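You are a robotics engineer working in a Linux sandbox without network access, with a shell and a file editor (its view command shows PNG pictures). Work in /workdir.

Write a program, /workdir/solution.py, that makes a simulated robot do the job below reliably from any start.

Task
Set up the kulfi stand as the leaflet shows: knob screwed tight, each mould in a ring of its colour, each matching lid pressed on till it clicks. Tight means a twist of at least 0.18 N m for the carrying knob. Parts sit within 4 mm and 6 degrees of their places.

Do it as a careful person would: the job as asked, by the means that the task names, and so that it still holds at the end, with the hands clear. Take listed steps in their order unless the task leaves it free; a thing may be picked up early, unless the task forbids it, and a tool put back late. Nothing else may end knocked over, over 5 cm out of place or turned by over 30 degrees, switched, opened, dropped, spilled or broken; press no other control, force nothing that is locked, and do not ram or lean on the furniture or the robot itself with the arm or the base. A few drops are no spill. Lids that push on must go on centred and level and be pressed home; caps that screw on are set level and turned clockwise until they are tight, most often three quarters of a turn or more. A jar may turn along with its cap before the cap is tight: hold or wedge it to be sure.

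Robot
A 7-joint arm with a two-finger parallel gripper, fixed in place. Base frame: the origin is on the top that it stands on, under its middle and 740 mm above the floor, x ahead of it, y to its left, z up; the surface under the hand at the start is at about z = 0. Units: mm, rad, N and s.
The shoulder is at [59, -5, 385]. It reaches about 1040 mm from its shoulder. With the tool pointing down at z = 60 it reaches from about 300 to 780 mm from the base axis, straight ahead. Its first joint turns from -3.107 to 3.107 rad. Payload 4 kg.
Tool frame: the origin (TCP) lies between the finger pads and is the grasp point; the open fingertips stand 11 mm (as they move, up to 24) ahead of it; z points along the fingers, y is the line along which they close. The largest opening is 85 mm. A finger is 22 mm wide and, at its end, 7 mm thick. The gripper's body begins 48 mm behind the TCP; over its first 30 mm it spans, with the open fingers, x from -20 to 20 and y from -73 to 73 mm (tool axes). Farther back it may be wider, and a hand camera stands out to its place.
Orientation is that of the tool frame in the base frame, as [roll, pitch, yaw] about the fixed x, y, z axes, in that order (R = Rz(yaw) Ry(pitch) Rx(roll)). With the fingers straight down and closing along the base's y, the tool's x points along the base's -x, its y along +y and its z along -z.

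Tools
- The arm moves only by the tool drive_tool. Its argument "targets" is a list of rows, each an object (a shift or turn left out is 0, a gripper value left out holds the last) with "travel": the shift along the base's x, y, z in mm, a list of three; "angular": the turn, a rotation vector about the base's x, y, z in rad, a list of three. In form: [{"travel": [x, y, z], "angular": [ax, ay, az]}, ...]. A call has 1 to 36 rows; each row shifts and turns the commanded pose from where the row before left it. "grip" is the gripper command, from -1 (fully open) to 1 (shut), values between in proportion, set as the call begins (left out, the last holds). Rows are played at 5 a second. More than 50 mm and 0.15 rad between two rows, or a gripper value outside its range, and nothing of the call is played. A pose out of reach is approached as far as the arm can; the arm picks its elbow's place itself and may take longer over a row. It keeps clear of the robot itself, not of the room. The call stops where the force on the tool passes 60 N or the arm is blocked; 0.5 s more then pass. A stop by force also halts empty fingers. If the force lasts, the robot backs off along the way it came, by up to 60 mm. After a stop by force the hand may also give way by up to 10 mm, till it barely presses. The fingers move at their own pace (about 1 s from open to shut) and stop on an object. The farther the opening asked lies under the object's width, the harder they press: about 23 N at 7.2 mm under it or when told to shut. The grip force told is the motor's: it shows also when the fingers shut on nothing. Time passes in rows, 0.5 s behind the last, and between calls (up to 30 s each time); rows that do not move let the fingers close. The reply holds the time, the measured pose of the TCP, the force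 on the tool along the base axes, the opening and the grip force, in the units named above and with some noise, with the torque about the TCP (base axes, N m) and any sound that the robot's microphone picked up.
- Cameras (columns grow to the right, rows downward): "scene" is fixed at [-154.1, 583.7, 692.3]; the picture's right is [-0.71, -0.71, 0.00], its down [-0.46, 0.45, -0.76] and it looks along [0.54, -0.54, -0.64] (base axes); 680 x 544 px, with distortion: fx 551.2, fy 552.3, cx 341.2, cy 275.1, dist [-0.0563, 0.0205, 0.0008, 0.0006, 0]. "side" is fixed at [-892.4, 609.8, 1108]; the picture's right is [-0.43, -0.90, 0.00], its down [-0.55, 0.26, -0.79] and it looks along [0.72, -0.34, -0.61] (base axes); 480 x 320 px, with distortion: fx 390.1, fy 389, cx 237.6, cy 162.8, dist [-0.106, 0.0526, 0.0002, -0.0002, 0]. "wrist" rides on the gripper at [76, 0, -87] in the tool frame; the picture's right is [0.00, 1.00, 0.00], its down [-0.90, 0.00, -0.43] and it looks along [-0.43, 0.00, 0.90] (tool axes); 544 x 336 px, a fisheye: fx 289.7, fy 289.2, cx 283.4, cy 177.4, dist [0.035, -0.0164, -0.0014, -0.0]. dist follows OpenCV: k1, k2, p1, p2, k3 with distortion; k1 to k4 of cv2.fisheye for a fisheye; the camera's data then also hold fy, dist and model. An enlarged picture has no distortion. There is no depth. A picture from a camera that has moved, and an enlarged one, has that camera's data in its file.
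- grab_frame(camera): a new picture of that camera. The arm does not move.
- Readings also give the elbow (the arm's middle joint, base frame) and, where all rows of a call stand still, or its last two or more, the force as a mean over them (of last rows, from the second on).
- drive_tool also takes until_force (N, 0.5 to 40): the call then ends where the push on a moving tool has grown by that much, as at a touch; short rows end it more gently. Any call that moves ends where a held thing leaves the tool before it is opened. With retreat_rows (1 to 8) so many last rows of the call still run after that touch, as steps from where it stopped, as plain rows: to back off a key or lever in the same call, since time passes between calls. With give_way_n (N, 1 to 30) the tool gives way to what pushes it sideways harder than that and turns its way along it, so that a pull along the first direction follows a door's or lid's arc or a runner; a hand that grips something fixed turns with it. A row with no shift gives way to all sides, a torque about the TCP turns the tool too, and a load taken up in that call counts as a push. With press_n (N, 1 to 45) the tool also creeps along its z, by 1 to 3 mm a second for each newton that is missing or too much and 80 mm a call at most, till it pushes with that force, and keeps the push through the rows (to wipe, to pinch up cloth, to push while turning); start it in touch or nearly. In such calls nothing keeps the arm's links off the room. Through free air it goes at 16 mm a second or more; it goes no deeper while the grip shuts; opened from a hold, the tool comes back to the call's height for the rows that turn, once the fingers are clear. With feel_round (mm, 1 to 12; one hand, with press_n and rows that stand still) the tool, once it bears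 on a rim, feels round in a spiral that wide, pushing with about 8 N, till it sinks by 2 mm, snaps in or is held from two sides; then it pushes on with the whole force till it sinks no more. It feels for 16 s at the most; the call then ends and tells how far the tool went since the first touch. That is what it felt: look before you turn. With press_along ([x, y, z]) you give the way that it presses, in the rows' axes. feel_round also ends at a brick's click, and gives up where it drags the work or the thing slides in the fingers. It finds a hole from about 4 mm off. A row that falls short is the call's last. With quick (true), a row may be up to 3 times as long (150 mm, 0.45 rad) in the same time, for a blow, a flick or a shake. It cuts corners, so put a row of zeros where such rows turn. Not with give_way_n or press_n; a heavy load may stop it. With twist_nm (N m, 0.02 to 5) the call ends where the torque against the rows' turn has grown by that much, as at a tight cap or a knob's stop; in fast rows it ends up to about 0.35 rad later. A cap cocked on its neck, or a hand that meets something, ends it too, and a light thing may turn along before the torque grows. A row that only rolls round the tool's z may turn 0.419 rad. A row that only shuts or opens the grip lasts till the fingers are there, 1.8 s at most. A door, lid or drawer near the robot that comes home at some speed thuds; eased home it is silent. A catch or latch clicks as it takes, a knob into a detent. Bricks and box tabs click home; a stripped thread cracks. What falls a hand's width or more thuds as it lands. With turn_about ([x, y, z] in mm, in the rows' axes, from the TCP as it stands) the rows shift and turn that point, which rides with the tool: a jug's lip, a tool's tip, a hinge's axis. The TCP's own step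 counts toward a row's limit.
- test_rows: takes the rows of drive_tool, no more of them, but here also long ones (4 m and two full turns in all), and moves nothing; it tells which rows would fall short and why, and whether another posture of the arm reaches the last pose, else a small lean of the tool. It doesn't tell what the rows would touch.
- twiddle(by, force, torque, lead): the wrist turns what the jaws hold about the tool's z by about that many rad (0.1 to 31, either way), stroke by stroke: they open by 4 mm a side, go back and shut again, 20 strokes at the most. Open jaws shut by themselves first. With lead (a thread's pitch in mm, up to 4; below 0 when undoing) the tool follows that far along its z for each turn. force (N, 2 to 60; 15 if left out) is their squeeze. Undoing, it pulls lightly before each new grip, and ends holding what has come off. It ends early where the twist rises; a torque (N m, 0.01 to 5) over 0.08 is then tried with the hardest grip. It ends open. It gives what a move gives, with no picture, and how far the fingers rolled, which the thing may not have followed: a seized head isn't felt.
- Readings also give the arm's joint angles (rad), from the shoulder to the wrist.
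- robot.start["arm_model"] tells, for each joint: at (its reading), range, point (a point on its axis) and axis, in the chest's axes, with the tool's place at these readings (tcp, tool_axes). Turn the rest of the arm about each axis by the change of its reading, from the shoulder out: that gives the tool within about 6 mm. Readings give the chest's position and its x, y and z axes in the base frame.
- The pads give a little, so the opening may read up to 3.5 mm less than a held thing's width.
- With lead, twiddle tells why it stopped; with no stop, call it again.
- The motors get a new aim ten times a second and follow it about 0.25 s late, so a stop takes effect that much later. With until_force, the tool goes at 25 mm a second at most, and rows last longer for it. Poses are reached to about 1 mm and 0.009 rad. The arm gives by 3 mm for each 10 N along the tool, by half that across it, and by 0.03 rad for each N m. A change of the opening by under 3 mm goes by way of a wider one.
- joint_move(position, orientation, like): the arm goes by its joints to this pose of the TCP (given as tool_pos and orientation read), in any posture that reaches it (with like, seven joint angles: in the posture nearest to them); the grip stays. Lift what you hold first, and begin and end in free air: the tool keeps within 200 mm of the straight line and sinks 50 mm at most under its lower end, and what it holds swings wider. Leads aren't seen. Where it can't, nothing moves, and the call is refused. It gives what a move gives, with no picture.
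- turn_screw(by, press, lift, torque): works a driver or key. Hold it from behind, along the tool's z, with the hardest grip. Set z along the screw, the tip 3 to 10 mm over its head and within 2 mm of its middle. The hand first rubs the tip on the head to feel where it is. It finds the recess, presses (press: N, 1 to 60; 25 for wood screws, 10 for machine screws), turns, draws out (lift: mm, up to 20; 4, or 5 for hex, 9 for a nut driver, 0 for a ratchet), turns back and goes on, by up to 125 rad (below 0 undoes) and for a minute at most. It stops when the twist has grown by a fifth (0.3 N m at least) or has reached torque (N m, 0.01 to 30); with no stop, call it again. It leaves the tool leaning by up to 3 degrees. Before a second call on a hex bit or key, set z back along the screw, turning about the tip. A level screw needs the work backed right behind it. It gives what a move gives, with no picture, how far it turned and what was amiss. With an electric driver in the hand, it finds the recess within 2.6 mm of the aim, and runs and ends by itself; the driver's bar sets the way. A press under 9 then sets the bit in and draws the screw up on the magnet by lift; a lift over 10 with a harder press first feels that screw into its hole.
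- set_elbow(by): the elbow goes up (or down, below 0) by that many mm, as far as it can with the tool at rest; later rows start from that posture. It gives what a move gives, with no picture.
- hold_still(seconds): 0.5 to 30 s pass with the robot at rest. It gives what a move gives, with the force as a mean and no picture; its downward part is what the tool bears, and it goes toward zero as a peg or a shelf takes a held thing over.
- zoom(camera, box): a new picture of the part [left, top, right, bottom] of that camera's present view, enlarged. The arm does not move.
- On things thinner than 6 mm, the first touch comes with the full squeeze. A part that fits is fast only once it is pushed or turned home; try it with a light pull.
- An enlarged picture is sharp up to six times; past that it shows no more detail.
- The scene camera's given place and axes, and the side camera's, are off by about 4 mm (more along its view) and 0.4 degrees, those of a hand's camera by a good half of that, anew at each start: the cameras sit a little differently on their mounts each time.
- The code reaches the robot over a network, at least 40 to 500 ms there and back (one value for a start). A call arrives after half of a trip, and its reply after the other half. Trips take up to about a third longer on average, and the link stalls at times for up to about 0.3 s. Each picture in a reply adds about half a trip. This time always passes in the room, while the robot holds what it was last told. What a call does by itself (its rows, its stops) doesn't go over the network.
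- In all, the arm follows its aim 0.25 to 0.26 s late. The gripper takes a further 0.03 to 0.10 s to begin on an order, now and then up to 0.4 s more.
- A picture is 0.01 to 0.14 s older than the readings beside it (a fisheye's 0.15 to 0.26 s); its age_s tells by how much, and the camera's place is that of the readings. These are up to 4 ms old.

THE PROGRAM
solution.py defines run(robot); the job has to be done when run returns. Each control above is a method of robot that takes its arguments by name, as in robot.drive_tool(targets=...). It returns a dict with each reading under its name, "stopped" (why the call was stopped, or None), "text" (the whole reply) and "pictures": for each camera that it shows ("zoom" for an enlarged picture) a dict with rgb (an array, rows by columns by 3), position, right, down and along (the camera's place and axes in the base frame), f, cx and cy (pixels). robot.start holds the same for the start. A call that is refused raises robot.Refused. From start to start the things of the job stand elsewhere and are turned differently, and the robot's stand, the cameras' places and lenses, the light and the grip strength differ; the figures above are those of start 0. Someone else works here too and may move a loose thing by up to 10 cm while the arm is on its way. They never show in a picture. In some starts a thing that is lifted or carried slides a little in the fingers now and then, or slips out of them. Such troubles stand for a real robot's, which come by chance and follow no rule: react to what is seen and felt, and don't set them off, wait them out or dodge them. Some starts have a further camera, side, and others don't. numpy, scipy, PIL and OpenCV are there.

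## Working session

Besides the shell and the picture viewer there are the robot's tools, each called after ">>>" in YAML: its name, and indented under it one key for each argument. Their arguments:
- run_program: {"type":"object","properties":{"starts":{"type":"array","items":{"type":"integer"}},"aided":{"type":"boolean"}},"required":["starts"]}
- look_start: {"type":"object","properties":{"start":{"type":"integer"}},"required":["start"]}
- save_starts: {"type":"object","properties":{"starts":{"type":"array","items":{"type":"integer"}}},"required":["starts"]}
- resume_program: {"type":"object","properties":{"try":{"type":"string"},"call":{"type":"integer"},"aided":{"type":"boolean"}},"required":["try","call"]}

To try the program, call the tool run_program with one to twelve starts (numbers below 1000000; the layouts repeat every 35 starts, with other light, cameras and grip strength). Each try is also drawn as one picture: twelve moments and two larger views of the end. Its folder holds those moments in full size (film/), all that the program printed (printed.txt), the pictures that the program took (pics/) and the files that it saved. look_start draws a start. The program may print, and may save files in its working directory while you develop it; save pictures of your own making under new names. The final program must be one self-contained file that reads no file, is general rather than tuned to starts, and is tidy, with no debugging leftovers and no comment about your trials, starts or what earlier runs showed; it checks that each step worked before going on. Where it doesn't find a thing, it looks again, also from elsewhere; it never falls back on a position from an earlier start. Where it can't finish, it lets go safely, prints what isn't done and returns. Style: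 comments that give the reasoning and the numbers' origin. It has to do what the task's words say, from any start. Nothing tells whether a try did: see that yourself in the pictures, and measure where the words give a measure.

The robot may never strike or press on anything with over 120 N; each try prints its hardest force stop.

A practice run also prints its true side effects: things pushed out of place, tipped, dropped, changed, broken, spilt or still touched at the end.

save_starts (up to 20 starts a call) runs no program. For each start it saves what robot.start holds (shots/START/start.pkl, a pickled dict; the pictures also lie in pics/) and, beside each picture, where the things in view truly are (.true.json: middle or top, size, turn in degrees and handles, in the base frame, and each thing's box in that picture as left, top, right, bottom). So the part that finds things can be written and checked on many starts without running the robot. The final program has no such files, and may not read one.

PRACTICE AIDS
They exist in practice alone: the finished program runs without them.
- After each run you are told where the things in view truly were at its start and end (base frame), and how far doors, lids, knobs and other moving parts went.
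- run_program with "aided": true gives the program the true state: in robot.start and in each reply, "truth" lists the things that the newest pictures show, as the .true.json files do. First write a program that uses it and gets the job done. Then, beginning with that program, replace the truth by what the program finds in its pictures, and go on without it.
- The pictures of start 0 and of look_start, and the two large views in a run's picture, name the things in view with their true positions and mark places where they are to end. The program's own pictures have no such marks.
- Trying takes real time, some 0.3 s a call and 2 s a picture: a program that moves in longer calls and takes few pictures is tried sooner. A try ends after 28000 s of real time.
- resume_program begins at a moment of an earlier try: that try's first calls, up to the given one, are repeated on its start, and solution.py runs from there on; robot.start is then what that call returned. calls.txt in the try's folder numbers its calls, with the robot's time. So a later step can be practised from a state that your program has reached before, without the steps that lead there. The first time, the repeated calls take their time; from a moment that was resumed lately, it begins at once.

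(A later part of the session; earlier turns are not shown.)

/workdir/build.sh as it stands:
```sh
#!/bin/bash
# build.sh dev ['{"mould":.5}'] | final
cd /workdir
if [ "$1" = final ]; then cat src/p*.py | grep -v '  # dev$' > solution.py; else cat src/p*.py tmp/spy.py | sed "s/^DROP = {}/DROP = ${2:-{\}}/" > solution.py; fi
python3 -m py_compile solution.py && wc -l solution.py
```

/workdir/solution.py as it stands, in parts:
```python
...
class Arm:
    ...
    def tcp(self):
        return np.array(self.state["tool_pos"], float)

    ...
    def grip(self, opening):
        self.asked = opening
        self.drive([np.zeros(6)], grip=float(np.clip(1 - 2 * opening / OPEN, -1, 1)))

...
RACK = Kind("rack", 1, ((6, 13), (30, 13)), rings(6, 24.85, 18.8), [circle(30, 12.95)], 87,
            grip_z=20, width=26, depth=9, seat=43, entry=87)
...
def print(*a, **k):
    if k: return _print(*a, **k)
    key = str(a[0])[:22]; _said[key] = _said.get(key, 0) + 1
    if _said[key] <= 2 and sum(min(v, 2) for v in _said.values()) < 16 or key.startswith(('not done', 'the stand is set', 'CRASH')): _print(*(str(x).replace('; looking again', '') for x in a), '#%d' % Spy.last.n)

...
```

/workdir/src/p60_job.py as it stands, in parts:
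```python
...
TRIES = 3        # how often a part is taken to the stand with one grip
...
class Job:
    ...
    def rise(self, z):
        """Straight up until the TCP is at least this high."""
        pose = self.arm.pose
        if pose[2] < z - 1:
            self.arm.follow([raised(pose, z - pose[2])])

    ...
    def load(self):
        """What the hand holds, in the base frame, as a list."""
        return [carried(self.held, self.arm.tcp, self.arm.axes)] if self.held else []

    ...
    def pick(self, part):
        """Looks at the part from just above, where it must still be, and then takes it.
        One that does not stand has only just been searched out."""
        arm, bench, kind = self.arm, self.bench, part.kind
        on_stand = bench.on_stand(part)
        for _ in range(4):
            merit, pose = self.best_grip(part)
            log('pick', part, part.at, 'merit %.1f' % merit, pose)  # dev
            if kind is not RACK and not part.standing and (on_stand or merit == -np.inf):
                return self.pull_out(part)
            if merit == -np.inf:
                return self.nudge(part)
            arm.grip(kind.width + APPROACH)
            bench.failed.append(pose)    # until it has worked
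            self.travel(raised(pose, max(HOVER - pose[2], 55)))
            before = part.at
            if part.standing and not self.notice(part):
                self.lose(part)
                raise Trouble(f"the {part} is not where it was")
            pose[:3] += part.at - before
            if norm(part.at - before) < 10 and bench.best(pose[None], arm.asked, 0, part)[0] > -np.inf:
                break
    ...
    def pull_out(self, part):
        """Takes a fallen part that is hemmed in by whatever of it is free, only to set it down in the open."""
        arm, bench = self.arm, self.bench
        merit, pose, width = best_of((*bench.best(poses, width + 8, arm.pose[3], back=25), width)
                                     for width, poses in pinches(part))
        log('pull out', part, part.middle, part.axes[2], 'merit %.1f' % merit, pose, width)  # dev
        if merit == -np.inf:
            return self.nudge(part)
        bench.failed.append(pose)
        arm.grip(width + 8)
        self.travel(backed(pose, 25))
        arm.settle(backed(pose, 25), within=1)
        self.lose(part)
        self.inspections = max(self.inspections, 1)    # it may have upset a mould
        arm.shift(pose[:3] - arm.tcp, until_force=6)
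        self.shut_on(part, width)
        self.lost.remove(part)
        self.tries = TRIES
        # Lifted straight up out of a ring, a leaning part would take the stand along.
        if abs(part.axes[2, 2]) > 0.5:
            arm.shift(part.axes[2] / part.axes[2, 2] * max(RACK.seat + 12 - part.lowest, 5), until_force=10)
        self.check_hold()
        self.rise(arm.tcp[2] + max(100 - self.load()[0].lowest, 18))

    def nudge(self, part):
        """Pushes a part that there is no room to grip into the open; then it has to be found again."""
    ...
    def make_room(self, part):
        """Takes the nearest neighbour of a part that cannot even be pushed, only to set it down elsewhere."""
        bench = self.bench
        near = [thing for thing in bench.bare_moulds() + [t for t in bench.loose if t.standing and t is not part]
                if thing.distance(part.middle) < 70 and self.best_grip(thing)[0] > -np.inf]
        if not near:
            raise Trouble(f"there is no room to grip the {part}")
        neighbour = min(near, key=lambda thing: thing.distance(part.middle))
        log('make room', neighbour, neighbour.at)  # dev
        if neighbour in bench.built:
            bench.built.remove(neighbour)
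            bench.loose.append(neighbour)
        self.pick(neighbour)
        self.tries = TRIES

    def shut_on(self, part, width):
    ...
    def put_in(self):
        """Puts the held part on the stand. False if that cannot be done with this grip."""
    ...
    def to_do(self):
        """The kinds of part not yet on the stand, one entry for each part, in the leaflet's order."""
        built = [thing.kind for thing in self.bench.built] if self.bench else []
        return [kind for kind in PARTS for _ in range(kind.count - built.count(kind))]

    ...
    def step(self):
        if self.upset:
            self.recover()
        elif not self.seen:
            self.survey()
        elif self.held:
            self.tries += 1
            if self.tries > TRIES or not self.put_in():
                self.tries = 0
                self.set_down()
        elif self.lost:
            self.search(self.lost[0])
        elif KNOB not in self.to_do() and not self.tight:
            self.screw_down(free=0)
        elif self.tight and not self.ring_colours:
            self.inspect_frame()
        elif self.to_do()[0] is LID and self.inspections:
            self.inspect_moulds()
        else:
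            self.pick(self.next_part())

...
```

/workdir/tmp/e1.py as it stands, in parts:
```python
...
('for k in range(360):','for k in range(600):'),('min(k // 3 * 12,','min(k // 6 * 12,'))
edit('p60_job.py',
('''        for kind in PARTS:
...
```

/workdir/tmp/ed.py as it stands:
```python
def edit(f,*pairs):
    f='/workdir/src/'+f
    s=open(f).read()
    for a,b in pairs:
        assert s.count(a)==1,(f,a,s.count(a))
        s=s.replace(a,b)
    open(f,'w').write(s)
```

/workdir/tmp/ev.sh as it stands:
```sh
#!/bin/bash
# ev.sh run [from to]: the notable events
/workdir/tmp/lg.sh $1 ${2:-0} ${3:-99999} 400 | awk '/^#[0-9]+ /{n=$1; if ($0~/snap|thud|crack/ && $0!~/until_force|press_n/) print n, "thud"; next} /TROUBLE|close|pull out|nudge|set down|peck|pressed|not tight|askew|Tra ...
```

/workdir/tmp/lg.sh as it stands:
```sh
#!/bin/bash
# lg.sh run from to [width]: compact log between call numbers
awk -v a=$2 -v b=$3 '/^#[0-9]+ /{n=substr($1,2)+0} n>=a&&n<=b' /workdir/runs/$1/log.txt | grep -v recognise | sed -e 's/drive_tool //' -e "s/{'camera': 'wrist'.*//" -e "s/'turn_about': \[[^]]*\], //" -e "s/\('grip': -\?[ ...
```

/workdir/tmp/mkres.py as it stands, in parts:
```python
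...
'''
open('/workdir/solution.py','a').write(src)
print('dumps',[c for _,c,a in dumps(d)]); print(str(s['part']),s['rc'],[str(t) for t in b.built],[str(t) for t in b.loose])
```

```bash
cd /workdir/tmp && W=190 ./ev.sh 039_start52 | head -70; grep -n "make room" ../runs/039_start52/log.txt
```

```text
#14 close [458.48 -94. 61. ] ([458.43, -94. , 67.09]), [ 0.34, -0.85, -0.41]), 0.74, ([0.4, -1.2, 0.1], {centre: [458.0, -93.0, 67.0], tilt: 114, 
#20 pick green lid [456.2 -88. 69.74] merit -inf None
#20 pull out green lid [458.43 -94. 67.09] [ 0. -0. -0.41] merit -inf [458. -95. 82. 1. 0. -0. ] 46.0
#20 nudge green lid [458.43 -94. 67.09] None
#20 pick yellow mould [ 465.11 -125. 7. ] merit -16. [ 465. -122. 91. -1. 0. 0. ]
#20 pull out yellow mould [ 465.11 -125. 47. ] [0. 0. 1.] merit 15. [ 465. -125. 98. -1. 0. -0. ] 39.125
#27 set down yellow mould 0.0 6 [661. -84. 0. ] 27. [661. -84. 97. -1. 0. 0. ]
#44 close [ 466.2 -102. 49. ] ([ 466.56, -101.59, 55.08]), [-0. , -0.02, -1. ]), 0.90, ([0.6, -0.6, 0.1], {centre: [466.0, -101.0, 55.0], tilt: 179, 
#57 close [661.25 -83. 40. ] ([660.73, -82.82, 40.74]), [-0., -0., 1.]), 0.86, ([0.7, -0.8, 0.7], {centre: [660.0, -82.0, 40.0], tilt: 0, 
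#57 pick green lid [ 466.57 -101. 61.58] merit -inf None
#57 pull out green lid [ 466.56 -101. 55.08] [-0. -0. -1. ] merit -inf [ 466. -101. 69. 1. 0. -0. ] 46.0
#57 nudge green lid [ 466.56 -101. 55.08] None
#57 pull out green mould [422.63 -79. 47. ] [0. 0. 1.] merit 15. [422. -79. 98. -2. 0. -0. ] 39.125
#64 set down green mould -0.0 6 [ 526. -258. 0.32] 27. [ 527. -257. 97. -2. -0. 0. ]
#81 close [ 466.57 -101. 55. ] ([ 466.72, -101.64, 55.39]), [-0.01, -0.01, -1. ]), 0.91, ([0.7, -0.6, 0.4], {centre: [466.0, -101.0, 55.0], tilt: 179, 
#94 close [ 525.51 -259. 40. ] ([ 525. , -258.95, 40.51]), [-0., 0., 1.]), 0.85, ([0.9, -1.0, 0.5], {centre: [525.0, -258.0, 40.0], tilt: 0, 
#94 pick green lid [ 466.77 -101. 61.89] merit -166. [ 465. -103. 72. -2. -0. 0. ]
#94 pull out green lid [ 466.72 -101. 55.39] [-0. -0. -1. ] merit -inf [ 466. -101. 69. 1. 0. -0. ] 46.0
#94 nudge green lid [ 466.72 -101. 55.39] [[ 488.22, -138.88, 76. , 1.26, 0. , 0. ]), [460.72, -91.25, 76. , 1.26, 0. , 0. ])]
#97 ! stopped in row 4: the force on the tool changed by as much as was asked; the commanded pose now lies on the rows line, as far along as the tool got
#112 close [446.77 -91. 49. ] ([447.07, -91.98, 55.59]), [ 0.03, -0.03, -1. ]), 0.86, ([0.1, -1.0, 0.6], {centre: [447.0, -91.0, 55.0], tilt: 180, 
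#112 pick green lid [446.89 -91. 62.09] merit -166. [448. -90. 72. 0. -0. 0. ]
#112 pull out green lid [447.07 -91. 55.59] [ 0. -0. -1. ] merit -inf [447. -92. 69. 2. 0. -0. ] 46.0
#112 nudge green lid [447.07 -91. 55.59] [[416.66, -61.57, 76.85, 0.61, 0. , 0. ]), [ 455.55, -100.46, 76.85, 0.61, 0. , 0. ])]
#129 close [ 476.89 -131. 55. ] ([ 475.68, -130.75, 55. ]), [ 0.01, -0.03, -1. ]), 0.88, ([0.7, -0.7, 0.3], {centre: [475.0, -130.0, 55.0], tilt: 180, 
#129 pick green lid [ 475.6 -130. 61.79] merit -168. [ 477. -129. 72. 0. -0. 0. ]
#129 pull out green lid [ 475.68 -130. 55. ] [ 0. -0. -1. ] merit -inf [ 475. -130. 69. 1. 0. -0. ] 46.0
#129 nudge green lid [ 475.68 -130. 55. ] [[ 497.18, -167.99, 76.66, 1.99, 0. , 0. ]), [ 469.68, -120.35, 76.66, 1.99, 0. , 0. ])]
#146 close [457.6 -92. 55. ] ([458. , -91.25, 55.17]), [-0.04, -0.01, -1. ]), 0.86, ([1.0, -1.3, 0.2], {centre: [457.0, -90.0, 55.0], tilt: 180, 
#146 pick green lid [458.24 -91. 61.66] merit -169. [456. -92. 72. -2. -0. 0. ]
#146 pull out green lid [458. -91.25 55.17] [-0. -0. -1. ] merit -inf [457. -91. 69. 0. 0. -0. ] 46.0
#146 nudge green lid [458. -91.25 55.17] [[ 488.37, -123.62, 78.78, 1.56, 0. , 0. ]), [449.48, -84.73, 78.78, 1.56, 0. , 0. ])]
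#165 close [446.24 -81. 55. ] ([446.15, -81.62, 55.54]), [ 0.02, -0.03, -1. ]), 0.87, ([0.1, -0.6, 0.5], {centre: [446.0, -81.0, 55.0], tilt: 180, 
#165 pick green lid [445.99 -81. 62.04] merit -169. [445. -83. 72. -2. -0. 0. ]
#165 pull out green lid [446.15 -81. 55.54] [ 0. -0. -1. ] merit -inf [446. -81. 69. 2. 0. -0. ] 46.0
#165 nudge green lid [446.15 -81. 55.54] [[407.65, -61.63, 79.17, 0.88, 0. , 0. ]), [455.28, -89.13, 79.17, 0.88, 0. , 0. ])]
#182 close [ 487.99 -103. 55. ] ([ 486.44, -104. , 55.03]), [-0. , -0.04, -1. ]), 0.86, ([0.4, -0.9, 0.0], {centre: [486.0, -104.0, 55.0], tilt: 180, 
#182 pick green lid [ 486.47 -104. 61.53] merit -168. [ 484. -106. 71. -2. -0. 0. ]
#182 pull out green lid [ 486.44 -104. 55.03] [-0. -0. -1. ] merit -inf [ 486. -104. 69. 1. 0. -0. ] 46.0
#182 nudge green lid [ 486.44 -104. 55.03] [[ 523.68, -126. , 76. , -2. , 0. , 0. ]), [476.05, -98. , 76. , -2. , 0. , 0. ])]
#199 close [448.47 -80. 55. ] ([447.08, -81.55, 55.34]), [-0.03, -0.01, -1. ]), 0.89, ([0.1, -0.5, 0.3], {centre: [447.0, -81.0, 55.0], tilt: 180, 
#199 pick green lid [447.3 -81. 61.84] merit -167. [446. -83. 72. -2. -0. 0. ]
#199 pull out green lid [447.08 -81. 55.34] [-0. -0. -1. ] merit -inf [447. -81. 69. 0. 0. -0. ] 46.0
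#199 nudge green lid [447.08 -81. 55.34] [[408.24, -61.18, 78.97, -2.53, -0. , 0. ]), [455.87, -88.68, 78.97, -2.53, -0. , 0. ])]
#218 close [ 481.3 -105. 55. ] ([ 481.29, -106.29, 55.31]), [ 0. , -0.01, -1. ]), 0.89, ([0.3, -0.3, 0.3], {centre: [481.0, -106.0, 55.0], tilt: 180, 
#218 pick green lid [ 481.29 -106. 61.81] merit -168. [ 479. -107. 72. -2. -0. 0. ]
#218 pull out green lid [ 481.29 -106. 55.31] [ 0. -0. -1. ] merit -inf [ 481. -106. 69. 1. 0. -0. ] 46.0
#218 nudge green lid [ 481.29 -106. 55.31] [[ 511.69, -136. , 76.89, 0.75, 0. , 0. ]), [472. , -97.81, 76.89, 0.75, 0. , 0. ])]
#235 close [447.29 -74. 49. ] ([448.17, -75.09, 55.04]), [-0., -0., -1.]), 0.90, ([0.2, -1.1, 0.0], {centre: [448.0, -74.0, 55.0], tilt: 180, 
#235 pick green lid [448.19 -75. 61.54] merit -173. [447. -76. 71. -2. -0. 0. ]
#235 pull out green lid [448.17 -75. 55.04] [-0. -0. -1.] merit -inf [448. -75. 69. 0. 0. -0. ] 46.0
#235 nudge green lid [448.17 -75. 55.04] [[410.93, -53.59, 76.65, -2.25, 0. , 0. ]), [458.57, -81.09, 76.65, -2.25, 0. , 0. ])]
#252 close [ 488.19 -103. 55. ] ([ 487.88, -102.09, 55.11]), [ 0.04, 0.01, -1. ]), 0.87, ([-0.1, -1.1, 0.1], {centre: [488.0, -101.0, 55.0], tilt: 180, 
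#252 pick green lid [ 487.62 -102. 61.61] merit -173. [ 486. -103. 71. -2. -0. 0. ]
#252 pull out green lid [ 487.88 -102. 55.11] [ 0. 0. -1. ] merit -inf [ 486. -102. 69. -3. -0. -0. ] 46.0
#252 nudge green lid [ 487.88 -102. 55.11] [[450.24, -82.52, 78. , -1.77, -0. , 0. ]), [ 497.88, -110.02, 78. , -1.77, -0. , 0. ])]
#269 close [ 513.62 -136. 55. ] ([ 512.71, -136.13, 55.48]), [ 0.04, 0.01, -1. ]), 0.88, ([0.7, -1.1, 0.5], {centre: [512.0, -135.0, 55.0], tilt: 180, 
#269 pick green lid [ 512.44 -136. 61.97] merit -171. [ 511. -137. 72. -2. -0. 0. ]
#269 pull out green lid [ 512.71 -136. 55.48] [ 0. 0. -1. ] merit -inf [ 512. -136. 69. -2. 0. -0. ] 46.0
#269 nudge green lid [ 512.71 -136. 55.48] [[ 534.21, -173.37, 76.72, -1.14, 0. , 0. ]), [ 506.71, -125.74, 76.72, -1.14, 0. , 0. ])]
#272 ! stopped in row 6: the force on the tool changed by as much as was asked; the commanded pose now lies on the rows line, as far along as the tool got
#287 close [ 492.44 -104. 55. ] ([ 491. , -103.29, 55.18]), [-0., -0., -1.]), 0.85, ([-0.3, -0.3, 0.2], {centre: [492.0, -103.0, 55.0], tilt: 180, 
#287 pick green lid [ 491.72 -103. 61.68] merit -169. [ 489. -104. 72. -2. -0. 0. ]
#287 pull out green lid [ 491.7 -103. 55.18] [-0. -0. -1.] merit -inf [ 491. -103. 69. 0. 0. -0. ] 46.0
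#287 nudge green lid [ 491.7 -103. 55.18] [[ 520.68, -135.05, 79.07, -2.38, -0. , 0. ]), [481.79, -96.16, 79.07, -2.38, -0. , 0. ])]
#304 close [453.72 -81. 49. ] ([454.62, -80.47, 55.23]), [ 0. , -0.01, -1. ]), 0.86, ([0.6, -0.5, 0.2], {centre: [454.0, -80.0, 55.0], tilt: 180, 
#304 pick green lid [454.6 -80. 61.73] merit -172. [453. -82. 72. -2. -0. 0. ]
#304 pull out green lid [454.62 -80. 55.23] [ 0. -0. -1. ] merit -inf [454. -80. 69. 1. 0. -0. ] 46.0
#304 nudge green lid [454.62 -80. 55.23] [[417.38, -58.97, 76.77, 0.88, 0. , 0. ]), [465.01, -86.47, 76.77, 0.88, 0. , 0. ])]
#321 close [ 492.6 -108. 49. ] ([ 492.82, -108.59, 55. ]), [-0.02, 0.05, -1. ]), 0.83, ([0.8, -0.6, 0.3], {centre: [492.0, -108.0, 55.0], tilt: 180, 
36:make room yellow mould [ 465.11 -125.      7.  ]
90:make room green mould [422.63 -79.85   7.  ]
527:make room pink mould [454.83 -36.16   7.  ]
```

View /workdir/runs/039_start52/film.png

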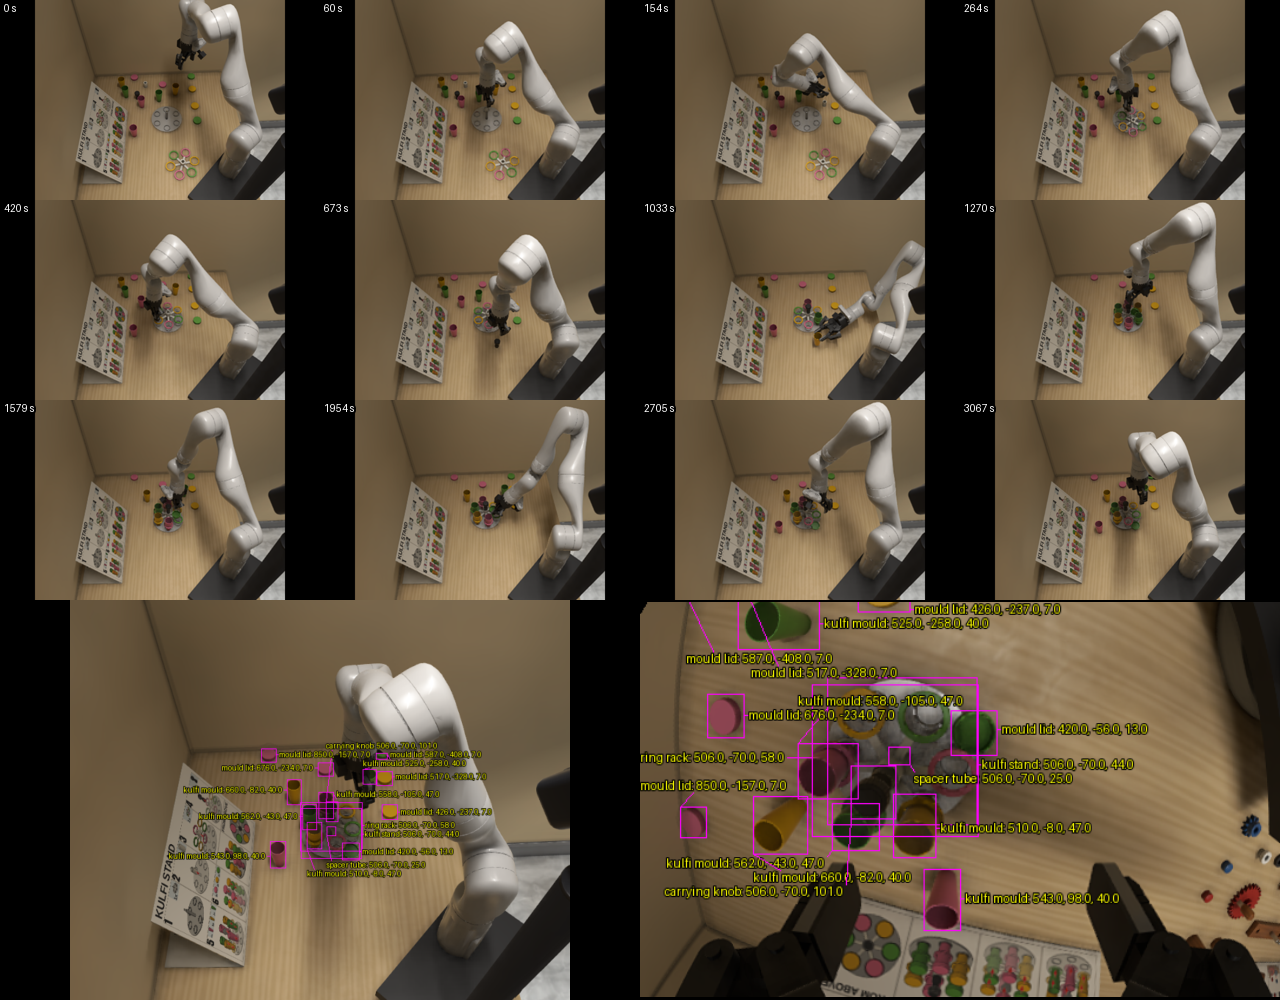

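```bash
cd /workdir/tmp && python3 - <<'E'
from ed import edit
edit('p60_job.py',
('''            if kind is not RACK and not part.standing and (on_stand or merit == -np.inf):
                return self.pull_out(part)
''','''            if kind is not RACK and not part.standing and (on_stand or merit == -np.inf) and self.pull_out(part):
                return
'''),
('''        """Takes a fallen part that is hemmed in by whatever of it is free, only to set it down in the open."""
''','''        """Takes a fallen part that is hemmed in by whatever of it is free, only to set it down in the open.
        False if there is no room for that."""
'''),
('''        if merit == -np.inf:
            return self.nudge(part)
        bench.failed.append(pose)
        arm.grip(width + 8)''','''        if merit == -np.inf:
            return False
        bench.failed.append(pose)
        arm.grip(width + 8)'''),
('''        self.rise(arm.tcp[2] + max(100 - self.load()[0].lowest, 18))
''','''        self.rise(arm.tcp[2] + max(100 - self.load()[0].lowest, 18))
        return True
'''),
('''        self.pick(neighbour)
        self.tries = TRIES
''','''        self.pick(neighbour)
'''),
('''        """Takes the nearest neighbour of a part that cannot even be pushed, only to set it down elsewhere."""''',
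'''        """Takes away the nearest neighbour of a part that cannot even be pushed."""'''),
('''            if self.tries > TRIES or not self.put_in():''','''            if self.tries > TRIES or self.held.kind is not self.to_do()[0] or not self.put_in():'''))
E
cd /workdir && ./build.sh dev && cd tmp && python3 mkres.py 038_start52 512 >/dev/null && python3 -m py_compile ../solution.py
```

```text
2081 solution.py
```

>>> resume_program:
  try: "038_start52"
  call: 512
  aided: true

```text
start 52: the program ran to its end; ended at 2024 s after 292 calls; force stops 0; side effects: none; picture: runs/040_start52/film.png
truly, at the start (base frame, mm): kulfi stand middle [490.0, -62.0, 44.0], turned -47.0 degrees; spacer tube middle [748.0, -155.0, 18.0], turned -97.0 degrees; ring rack middle [253.0, 84.0, 15.0], turned -5.0 degrees; kulfi mould middle [778.0, -19.0, 40.0], turned -159.0 degrees; kulfi mould middle [571.0, -232.0, 40.0], turned 55.0 degrees; kulfi mould middle [549.0, 132.0, 40.0], turned -112.0 degrees; kulfi mould middle [611.0, -130.0, 40.0], turned -165.0 degrees; kulfi mould middle [847.0, -53.0, 40.0], turned 107.0 degrees; kulfi mould middle [655.0, -31.0, 40.0], turned -138.0 degrees; carrying knob middle [716.0, -56.0, 29.0], turned 48.0 degrees; mould lid middle [354.0, -167.0, 7.0], turned -47.0 degrees; mould lid middle [426.0, -237.0, 7.0], turned -102.0 degrees; mould lid middle [850.0, -157.0, 7.0], turned -132.0 degrees; mould lid middle [587.0, -408.0, 7.0], turned -73.0 degrees; mould lid middle [517.0, -328.0, 7.0], turned -83.0 degrees; mould lid middle [676.0, -234.0, 7.0], turned 132.0 degrees
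truly, at the end (base frame, mm): kulfi stand middle [483.0, -65.0, 44.0], turned -47.0 degrees; spacer tube middle [482.0, -65.0, 25.0], turned 109.0 degrees; ring rack middle [483.0, -65.0, 58.0], turned 14.0 degrees; kulfi mould middle [543.0, -50.0, 47.0], turned -156.0 degrees; kulfi mould middle [500.0, -6.0, 47.0], turned -180.0 degrees; kulfi mould middle [439.0, -20.0, 47.0], turned 147.0 degrees; kulfi mould middle [422.0, -80.0, 47.0], turned 75.0 degrees; kulfi mould middle [465.0, -124.0, 47.0], turned -149.0 degrees; kulfi mould middle [525.0, -110.0, 47.0], turned -88.0 degrees; carrying knob middle [482.0, -65.0, 101.0], turned -9.0 degrees; mould lid middle [422.0, -80.0, 84.0], turned -105.0 degrees; mould lid middle [500.0, -6.0, 84.0], turned -100.0 degrees; mould lid middle [439.0, -20.0, 84.0], turned -131.0 degrees; mould lid middle [543.0, -50.0, 84.0], turned -101.0 degrees; mould lid middle [465.0, -124.0, 84.0], turned -80.0 degrees; mould lid middle [525.0, -110.0, 84.0], turned 177.0 degrees
the stand is set up #292
```

```bash
cd /workdir && ./build.sh dev && cd tmp && python3 mkres.py 038_start55 51 | tail -1 | cut -c1-200 && python3 -m py_compile ../solution.py; ./ev.sh 038_start49 150 220 | cut -c1-170
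```

```text
2081 solution.py
white spacer ['', '', '', '', '', ''] ['stand'] ['rack', 'black knob', 'pink mould', 'pink mould', 'yellow mould', 'yellow mould', 'green mould', 'green mould', 'pink lid', 'pink lid', 'yellow lid', '
#154 ! INJECTED DROP of rack at [410.8, 59.9, 144.8]
#168 close [412.13 59. 22. ] ([411.05, 60.17, 22.67]), [-0.04, 0. , 0.99]), 0.71, ([1.0, 0.2, -0.3, -0.1], {centre: [410.0, 60.0, 23.0], tilt: 6, 
#179 ! INJECTED DROP of rack at [466.5, -20.9, 139.7]
#193 close [465.33 -21. 58. ] ([464.59, -21.67, 57.11]), [-0., -0., 1.]), 0.76, ([0.6, 0.3, -0.9, -0.1], {centre: [464.0, -22.0, 58.0], tilt: 0, 
#193 ! the rack is not to be seen in its place
#207 close [465.14 -21. 58. ] ([464.65, -21.84, 57.34]), [-0., -0., 1.]), 0.74, ([0.7, 0.2, -0.7, -0.1], {centre: [464.0, -22.0, 58.0], tilt: 0, 
#207 ! the rack is not to be seen in its place
```

>>> resume_program:
  try: "038_start55"
  call: 51
  aided: true

```text
start 55: the program ran to its end; ended at 976 s after 430 calls; force stops 0; side effects: none; picture: runs/041_start55/film.png
truly, at the start (base frame, mm): kulfi stand middle [492.0, -86.0, 44.0], turned -135.0 degrees; spacer tube middle [749.0, -176.0, 18.0], turned 73.0 degrees; ring rack middle [376.0, 139.0, 15.0], turned -7.0 degrees; kulfi mould middle [664.0, -226.0, 40.0], turned -15.0 degrees; kulfi mould middle [387.0, -228.0, 40.0], turned 148.0 degrees; kulfi mould middle [727.0, -56.0, 40.0], turned 66.0 degrees; kulfi mould middle [645.0, -20.0, 40.0], turned -44.0 degrees; kulfi mould middle [764.0, 11.0, 40.0], turned 82.0 degrees; kulfi mould middle [870.0, -48.0, 40.0], turned -123.0 degrees; carrying knob middle [581.0, 77.0, 29.0], turned 155.0 degrees; mould lid middle [549.0, -213.0, 7.0], turned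 -56.0 degrees; mould lid middle [443.0, -312.0, 7.0], turned -118.0 degrees; mould lid middle [680.0, -361.0, 7.0], turned -4.0 degrees; mould lid middle [616.0, -408.0, 7.0], turned 162.0 degrees; mould lid middle [779.0, -240.0, 7.0], turned 135.0 degrees; mould lid middle [634.0, -139.0, 7.0], turned -86.0 degrees
truly, at the end (base frame, mm): kulfi stand middle [490.0, -88.0, 44.0], turned -135.0 degrees; spacer tube middle [491.0, -88.0, 25.0], turned 41.0 degrees; ring rack middle [490.0, -88.0, 58.0], turned -15.0 degrees; kulfi mould middle [429.0, -71.0, 47.0], turned -74.0 degrees; kulfi mould middle [535.0, -44.0, 47.0], turned 124.0 degrees; kulfi mould middle [507.0, -149.0, 47.0], turned 37.0 degrees; kulfi mould middle [549.0, -104.0, 47.0], turned -99.0 degrees; kulfi mould middle [445.0, -131.0, 47.0], turned 47.0 degrees; kulfi mould middle [474.0, -27.0, 47.0], turned -168.0 degrees; carrying knob middle [490.0, -88.0, 101.0], turned 142.0 degrees; mould lid middle [429.0, -71.0, 84.0], turned -29.0 degrees; mould lid middle [535.0, -44.0, 84.0], turned -127.0 degrees; mould lid middle [474.0, -27.0, 84.0], turned 0.0 degrees; mould lid middle [549.0, -104.0, 84.0], turned 81.0 degrees; mould lid middle [445.0, -131.0, 84.0], turned 105.0 degrees; mould lid middle [506.0, -149.0, 84.0], turned -97.0 degrees
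the stand is set up #430
```

```bash
cd /workdir && ./build.sh dev && cd tmp && python3 mkres.py 038_start49 187 | tail -1 | cut -c1-120 && python3 -m py_compile ../solution.py; ./ev.sh 041_start55 | cut -c1-130
```

```text
2081 solution.py
rack ['', '', '', '', '', ''] ['stand', 'white spacer'] ['black knob', 'pink mould', 'pink mould', 'yellow mould', 'yell
#14 close [631.95 -52. 12. ] ([631.95, -51.74, 11.89]), [ 0.93, -0.38, 0. ]), 0.86, ([-0.0, 0.3, -0.1], {centre: [632.0, -52.0, 12
#14 pick white spacer [615.28 -44. 12. ] merit -inf None
#14 pull out white spacer [631.95 -51. 12.07] [ 0. -0. 0. ] merit -inf [634. -52. 27. 2. -0. -0. ] 24.0
#14 nudge white spacer [631.95 -51. 12.07] None
#21 set down green mould -0.0 6 [ 555. -313. 0.45] 27. [ 555. -314. 92. 1. -0. 0. ]
#38 close [631.28 -52. 12. ] ([631.89, -51.72, 11.77]), [ 0.93, -0.37, 0.01]), 0.84, ([-0.1, 0.3, -0.2], {centre: [632.0, -52.0, 1
#51 close [ 551.69 -312. 40. ] ([ 550.72, -313.53, 39.35]), [-0., 0., 1.]), 0.81, ([-0.3, 0.5, -0.6], {centre: [551.0, -314.0, 40.
#51 pick white spacer [615.18 -45. 12. ] merit -37. [644. -56. 28. -0. -0. 0. ]
#58 set down white spacer 0.0 14 [641. -66. 0. ] -31. [628. -54. 45. -0. 1. 0. ]
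#78 close [639.75 -65. 18. ] ([640.15, -65. , 17.47]), [-0.02, 0. , 1. ]), 0.84, ([0.1, 0.5, -0.5], {centre: [640.0, -66.0, 18.0],
```

>>> resume_program:
  try: "038_start49"
  call: 187
  aided: true

```text
start 49: the program ran to its end; ended at 969 s after 322 calls; force stops 0; side effects: none; picture: runs/042_start49/film.png
truly, at the start (base frame, mm): kulfi stand middle [465.0, -23.0, 44.0], turned -39.0 degrees; spacer tube middle [356.0, -197.0, 18.0], turned 68.0 degrees; ring rack middle [335.0, 177.0, 15.0], turned 75.0 degrees; kulfi mould middle [733.0, -112.0, 40.0], turned 50.0 degrees; kulfi mould middle [813.0, -137.0, 40.0], turned -178.0 degrees; kulfi mould middle [796.0, -34.0, 40.0], turned 173.0 degrees; kulfi mould middle [407.0, -330.0, 40.0], turned 79.0 degrees; kulfi mould middle [554.0, 91.0, 40.0], turned 47.0 degrees; kulfi mould middle [645.0, 31.0, 40.0], turned -32.0 degrees; carrying knob middle [378.0, -127.0, 29.0], turned 62.0 degrees; mould lid middle [646.0, -304.0, 7.0], turned -42.0 degrees; mould lid middle [692.0, -53.0, 7.0], turned 147.0 degrees; mould lid middle [585.0, -140.0, 7.0], turned 0.0 degrees; mould lid middle [556.0, -404.0, 7.0], turned -119.0 degrees; mould lid middle [453.0, -211.0, 7.0], turned -7.0 degrees; mould lid middle [672.0, -207.0, 7.0], turned -70.0 degrees
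truly, at the end (base frame, mm): kulfi stand middle [467.0, -22.0, 44.0], turned -40.0 degrees; spacer tube middle [467.0, -21.0, 25.0], turned -120.0 degrees; ring rack middle [467.0, -21.0, 58.0], turned -37.0 degrees; kulfi mould middle [515.0, -60.0, 47.0], turned 109.0 degrees; kulfi mould middle [524.0, 1.0, 47.0], turned 94.0 degrees; kulfi mould middle [457.0, -82.0, 47.0], turned 142.0 degrees; kulfi mould middle [418.0, 17.0, 47.0], turned 94.0 degrees; kulfi mould middle [409.0, -44.0, 47.0], turned -8.0 degrees; kulfi mould middle [476.0, 40.0, 47.0], turned -30.0 degrees; carrying knob middle [467.0, -21.0, 101.0], turned 47.0 degrees; mould lid middle [515.0, -60.0, 84.0], turned 171.0 degrees; mould lid middle [524.0, 2.0, 84.0], turned -111.0 degrees; mould lid middle [476.0, 40.0, 84.0], turned -1.0 degrees; mould lid middle [418.0, 17.0, 84.0], turned -138.0 degrees; mould lid middle [409.0, -44.0, 84.0], turned -22.0 degrees; mould lid middle [457.0, -82.0, 84.0], turned -123.0 degrees
the stand is set up #322
```

```bash
cd /workdir && rm -rf tmp/src_v9 && cp -r src tmp/src_v9 && tmp/ev.sh 042_start49 | cut -c1-130; grep -c peck runs/042_start49/log.txt; ./build.sh final && awk 'length>120{print FILENAME":"FNR": "length}' solution.py | head -40; grep -n "log(\|truth\|dump(\|Spy\|report(" solution.py; python3 -m pyflakes solution.py 2>&1 | head
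```

```text
#14 close [465.51 -21. 58. ] ([464.59, -21.61, 57.41]), [-0., -0., 1.]), 0.73, ([0.6, 0.4, -0.6, -0.1], {centre: [464.0, -22.0, 58
0
1962 solution.py
solution.py:773: 126
solution.py:816: 125
solution.py:836: 127
solution.py:1086: 123
solution.py:1354: 129
solution.py:1478: 125
solution.py:1788: 121
solution.py:1823: 121
405:        log = cv2.GaussianBlur(np.log(picture["rgb"].astype(np.float32) + 14), (0, 0), 0.6)
1088:        merit = np.where(gap > 1, 8 * np.log(np.clip(gap, 1, 16)), -np.inf) + 15 * np.minimum(slack, 0.35) \
python3.13: No module named pyflakes
```

```bash
cd /workdir && cat > tmp/unused.py <<'E'
import ast,re,collections
src=open('/workdir/solution.py').read(); T=ast.parse(src)
words=collections.Counter(re.findall(r'[A-Za-z_]\w*',re.sub(r'""".*?"""|#[^\n]*','',src,flags=re.S)))
for n in ast.walk(T):
    if isinstance(n,(ast.FunctionDef,ast.ClassDef)) and words[n.name]<2 and not n.name.startswith('__'): print('unused def',n.name)
    if isinstance(n,ast.FunctionDef):
        st={x.id for x in ast.walk(n) if isinstance(x,ast.Name) and isinstance(x.ctx,ast.Store)}|{a.arg for a in n.args.args}
        ld={x.id for x in ast.walk(n) if isinstance(x,ast.Name) and isinstance(x.ctx,ast.Load)}
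        if st-ld-{'_','self'}: print(n.name,'unused',st-ld-{'_','self'})
    if isinstance(n,ast.Attribute) and isinstance(n.ctx,ast.Store) and words[n.attr]<2: print('attr',n.attr)
for n in T.body:
    if isinstance(n,ast.Assign):
        for x in ast.walk(n):
            if isinstance(x,ast.Name) and isinstance(x.ctx,ast.Store) and words[x.id]<2: print('const',x.id)
    if isinstance(n,(ast.Import,ast.ImportFrom)):
        for a in n.names:
            if words[a.asname or a.name]<2: print('import',a.name)
print('no doc:',[n.name for n in ast.walk(T) if isinstance(n,(ast.FunctionDef,ast.ClassDef)) and not ast.get_docstring(n) and n.end_lineno-n.lineno>4])
E
python3 tmp/unused.py; awk 'length>120{print FNR": "$0}' solution.py; grep -n -i "start\|trial\|run \|earlier\|tried\|tries" solution.py | grep '#\|"""' | cut -c1-170
```

```text
unused def run
set_down unused {'part'}
put_in unused {'arm'}
no doc: ['Kind', 'Thing', 'Job', 'run', 'pose', '__init__', 'project', 'misfits', 'attempt', '__init__', 'move', 'step', 'attempt']
773:         return sorted(((thing, share) for thing, share in fits if can_lie(thing, others)), key=lambda fitted: -worth(*fitted))
816:         outline = edges.take(middle + cells(points[keep] - way.middle), mode="clip") @ -np.exp(-2j * bearing(tangents[keep]))
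836:     guesses = list(islice((guess for guess in sorted(guesses, key=lambda guess: -guess[0]) if can_lie(guess[1], others)), 400))
1086:         way = [backed(poses, far) for far in {0, back / 2, back}] + [raised(backed(poses, back), z) for z in (25, 60, 100)]
1354:             values, share = fit(views, build, [8, 8, 0.1, 1.5, *unknown], reaches, self.bench.loose + self.load(), bool(unknown))
1478:         return build(values)[0] if share > (0.62 if part.kind is LID else 0.4) and norm(values[:3] / [4, 4, 6]) < 1 else None
1788:         merit, pose = self.bench.best(pokes(lid.world(UP * (LID.height + 12)), TILTS[:9], opening), opening, arm.pose[3])
1823:                 rows = [[0, 0, -PITCH * pace / (2 * np.pi), 0, 0, -pace]] * min(int((start[3] - ahead + 1.8) / pace), 36)
128:    """Moves start from the measured pose, so a call that ends early cannot mislead the next."""
566:        # One picture shows distance poorly, so the height is held to the value tried.
573:    # The rack's rings have to be hit to within their width, which may take many more starts.
779:    # Coarse steps reach far but mix up edges that lie close together, so every guess is also tried
794:    Its outline as seen from above and its colour are tried in a stack of planes."""
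823:    # Only the places with most of its colour round them are tried.
868:    """Every spot on the border of a papery patch is tried as the middle of its foot. The table's
899:    # The frames of its print run close to its edges, so the last fit starts from several spots.
904:    """Walls have the table's colour, but a dark band shows where they meet it. They run about
951:HEADINGS = np.radians(np.arange(-150, 151, 7.5))    # tried from the bearing of the arm
1158:TRIES = 3        # how often a part is taken to the stand with one grip
1166:    """A pose on an arc that is always free: nearer than the hand starts, higher than the leaflet,
1176:        scene = robot.start["pictures"]["scene"]    # the fixed camera is aimed at the middle of the work
1182:        self.tries = 0          # how often it was taken to the stand,
1415:        and tries the best guesses from close by."""
1725:            # Slid along the seat's rim, its foot would stick; so it is lifted and tried a little aside.
```

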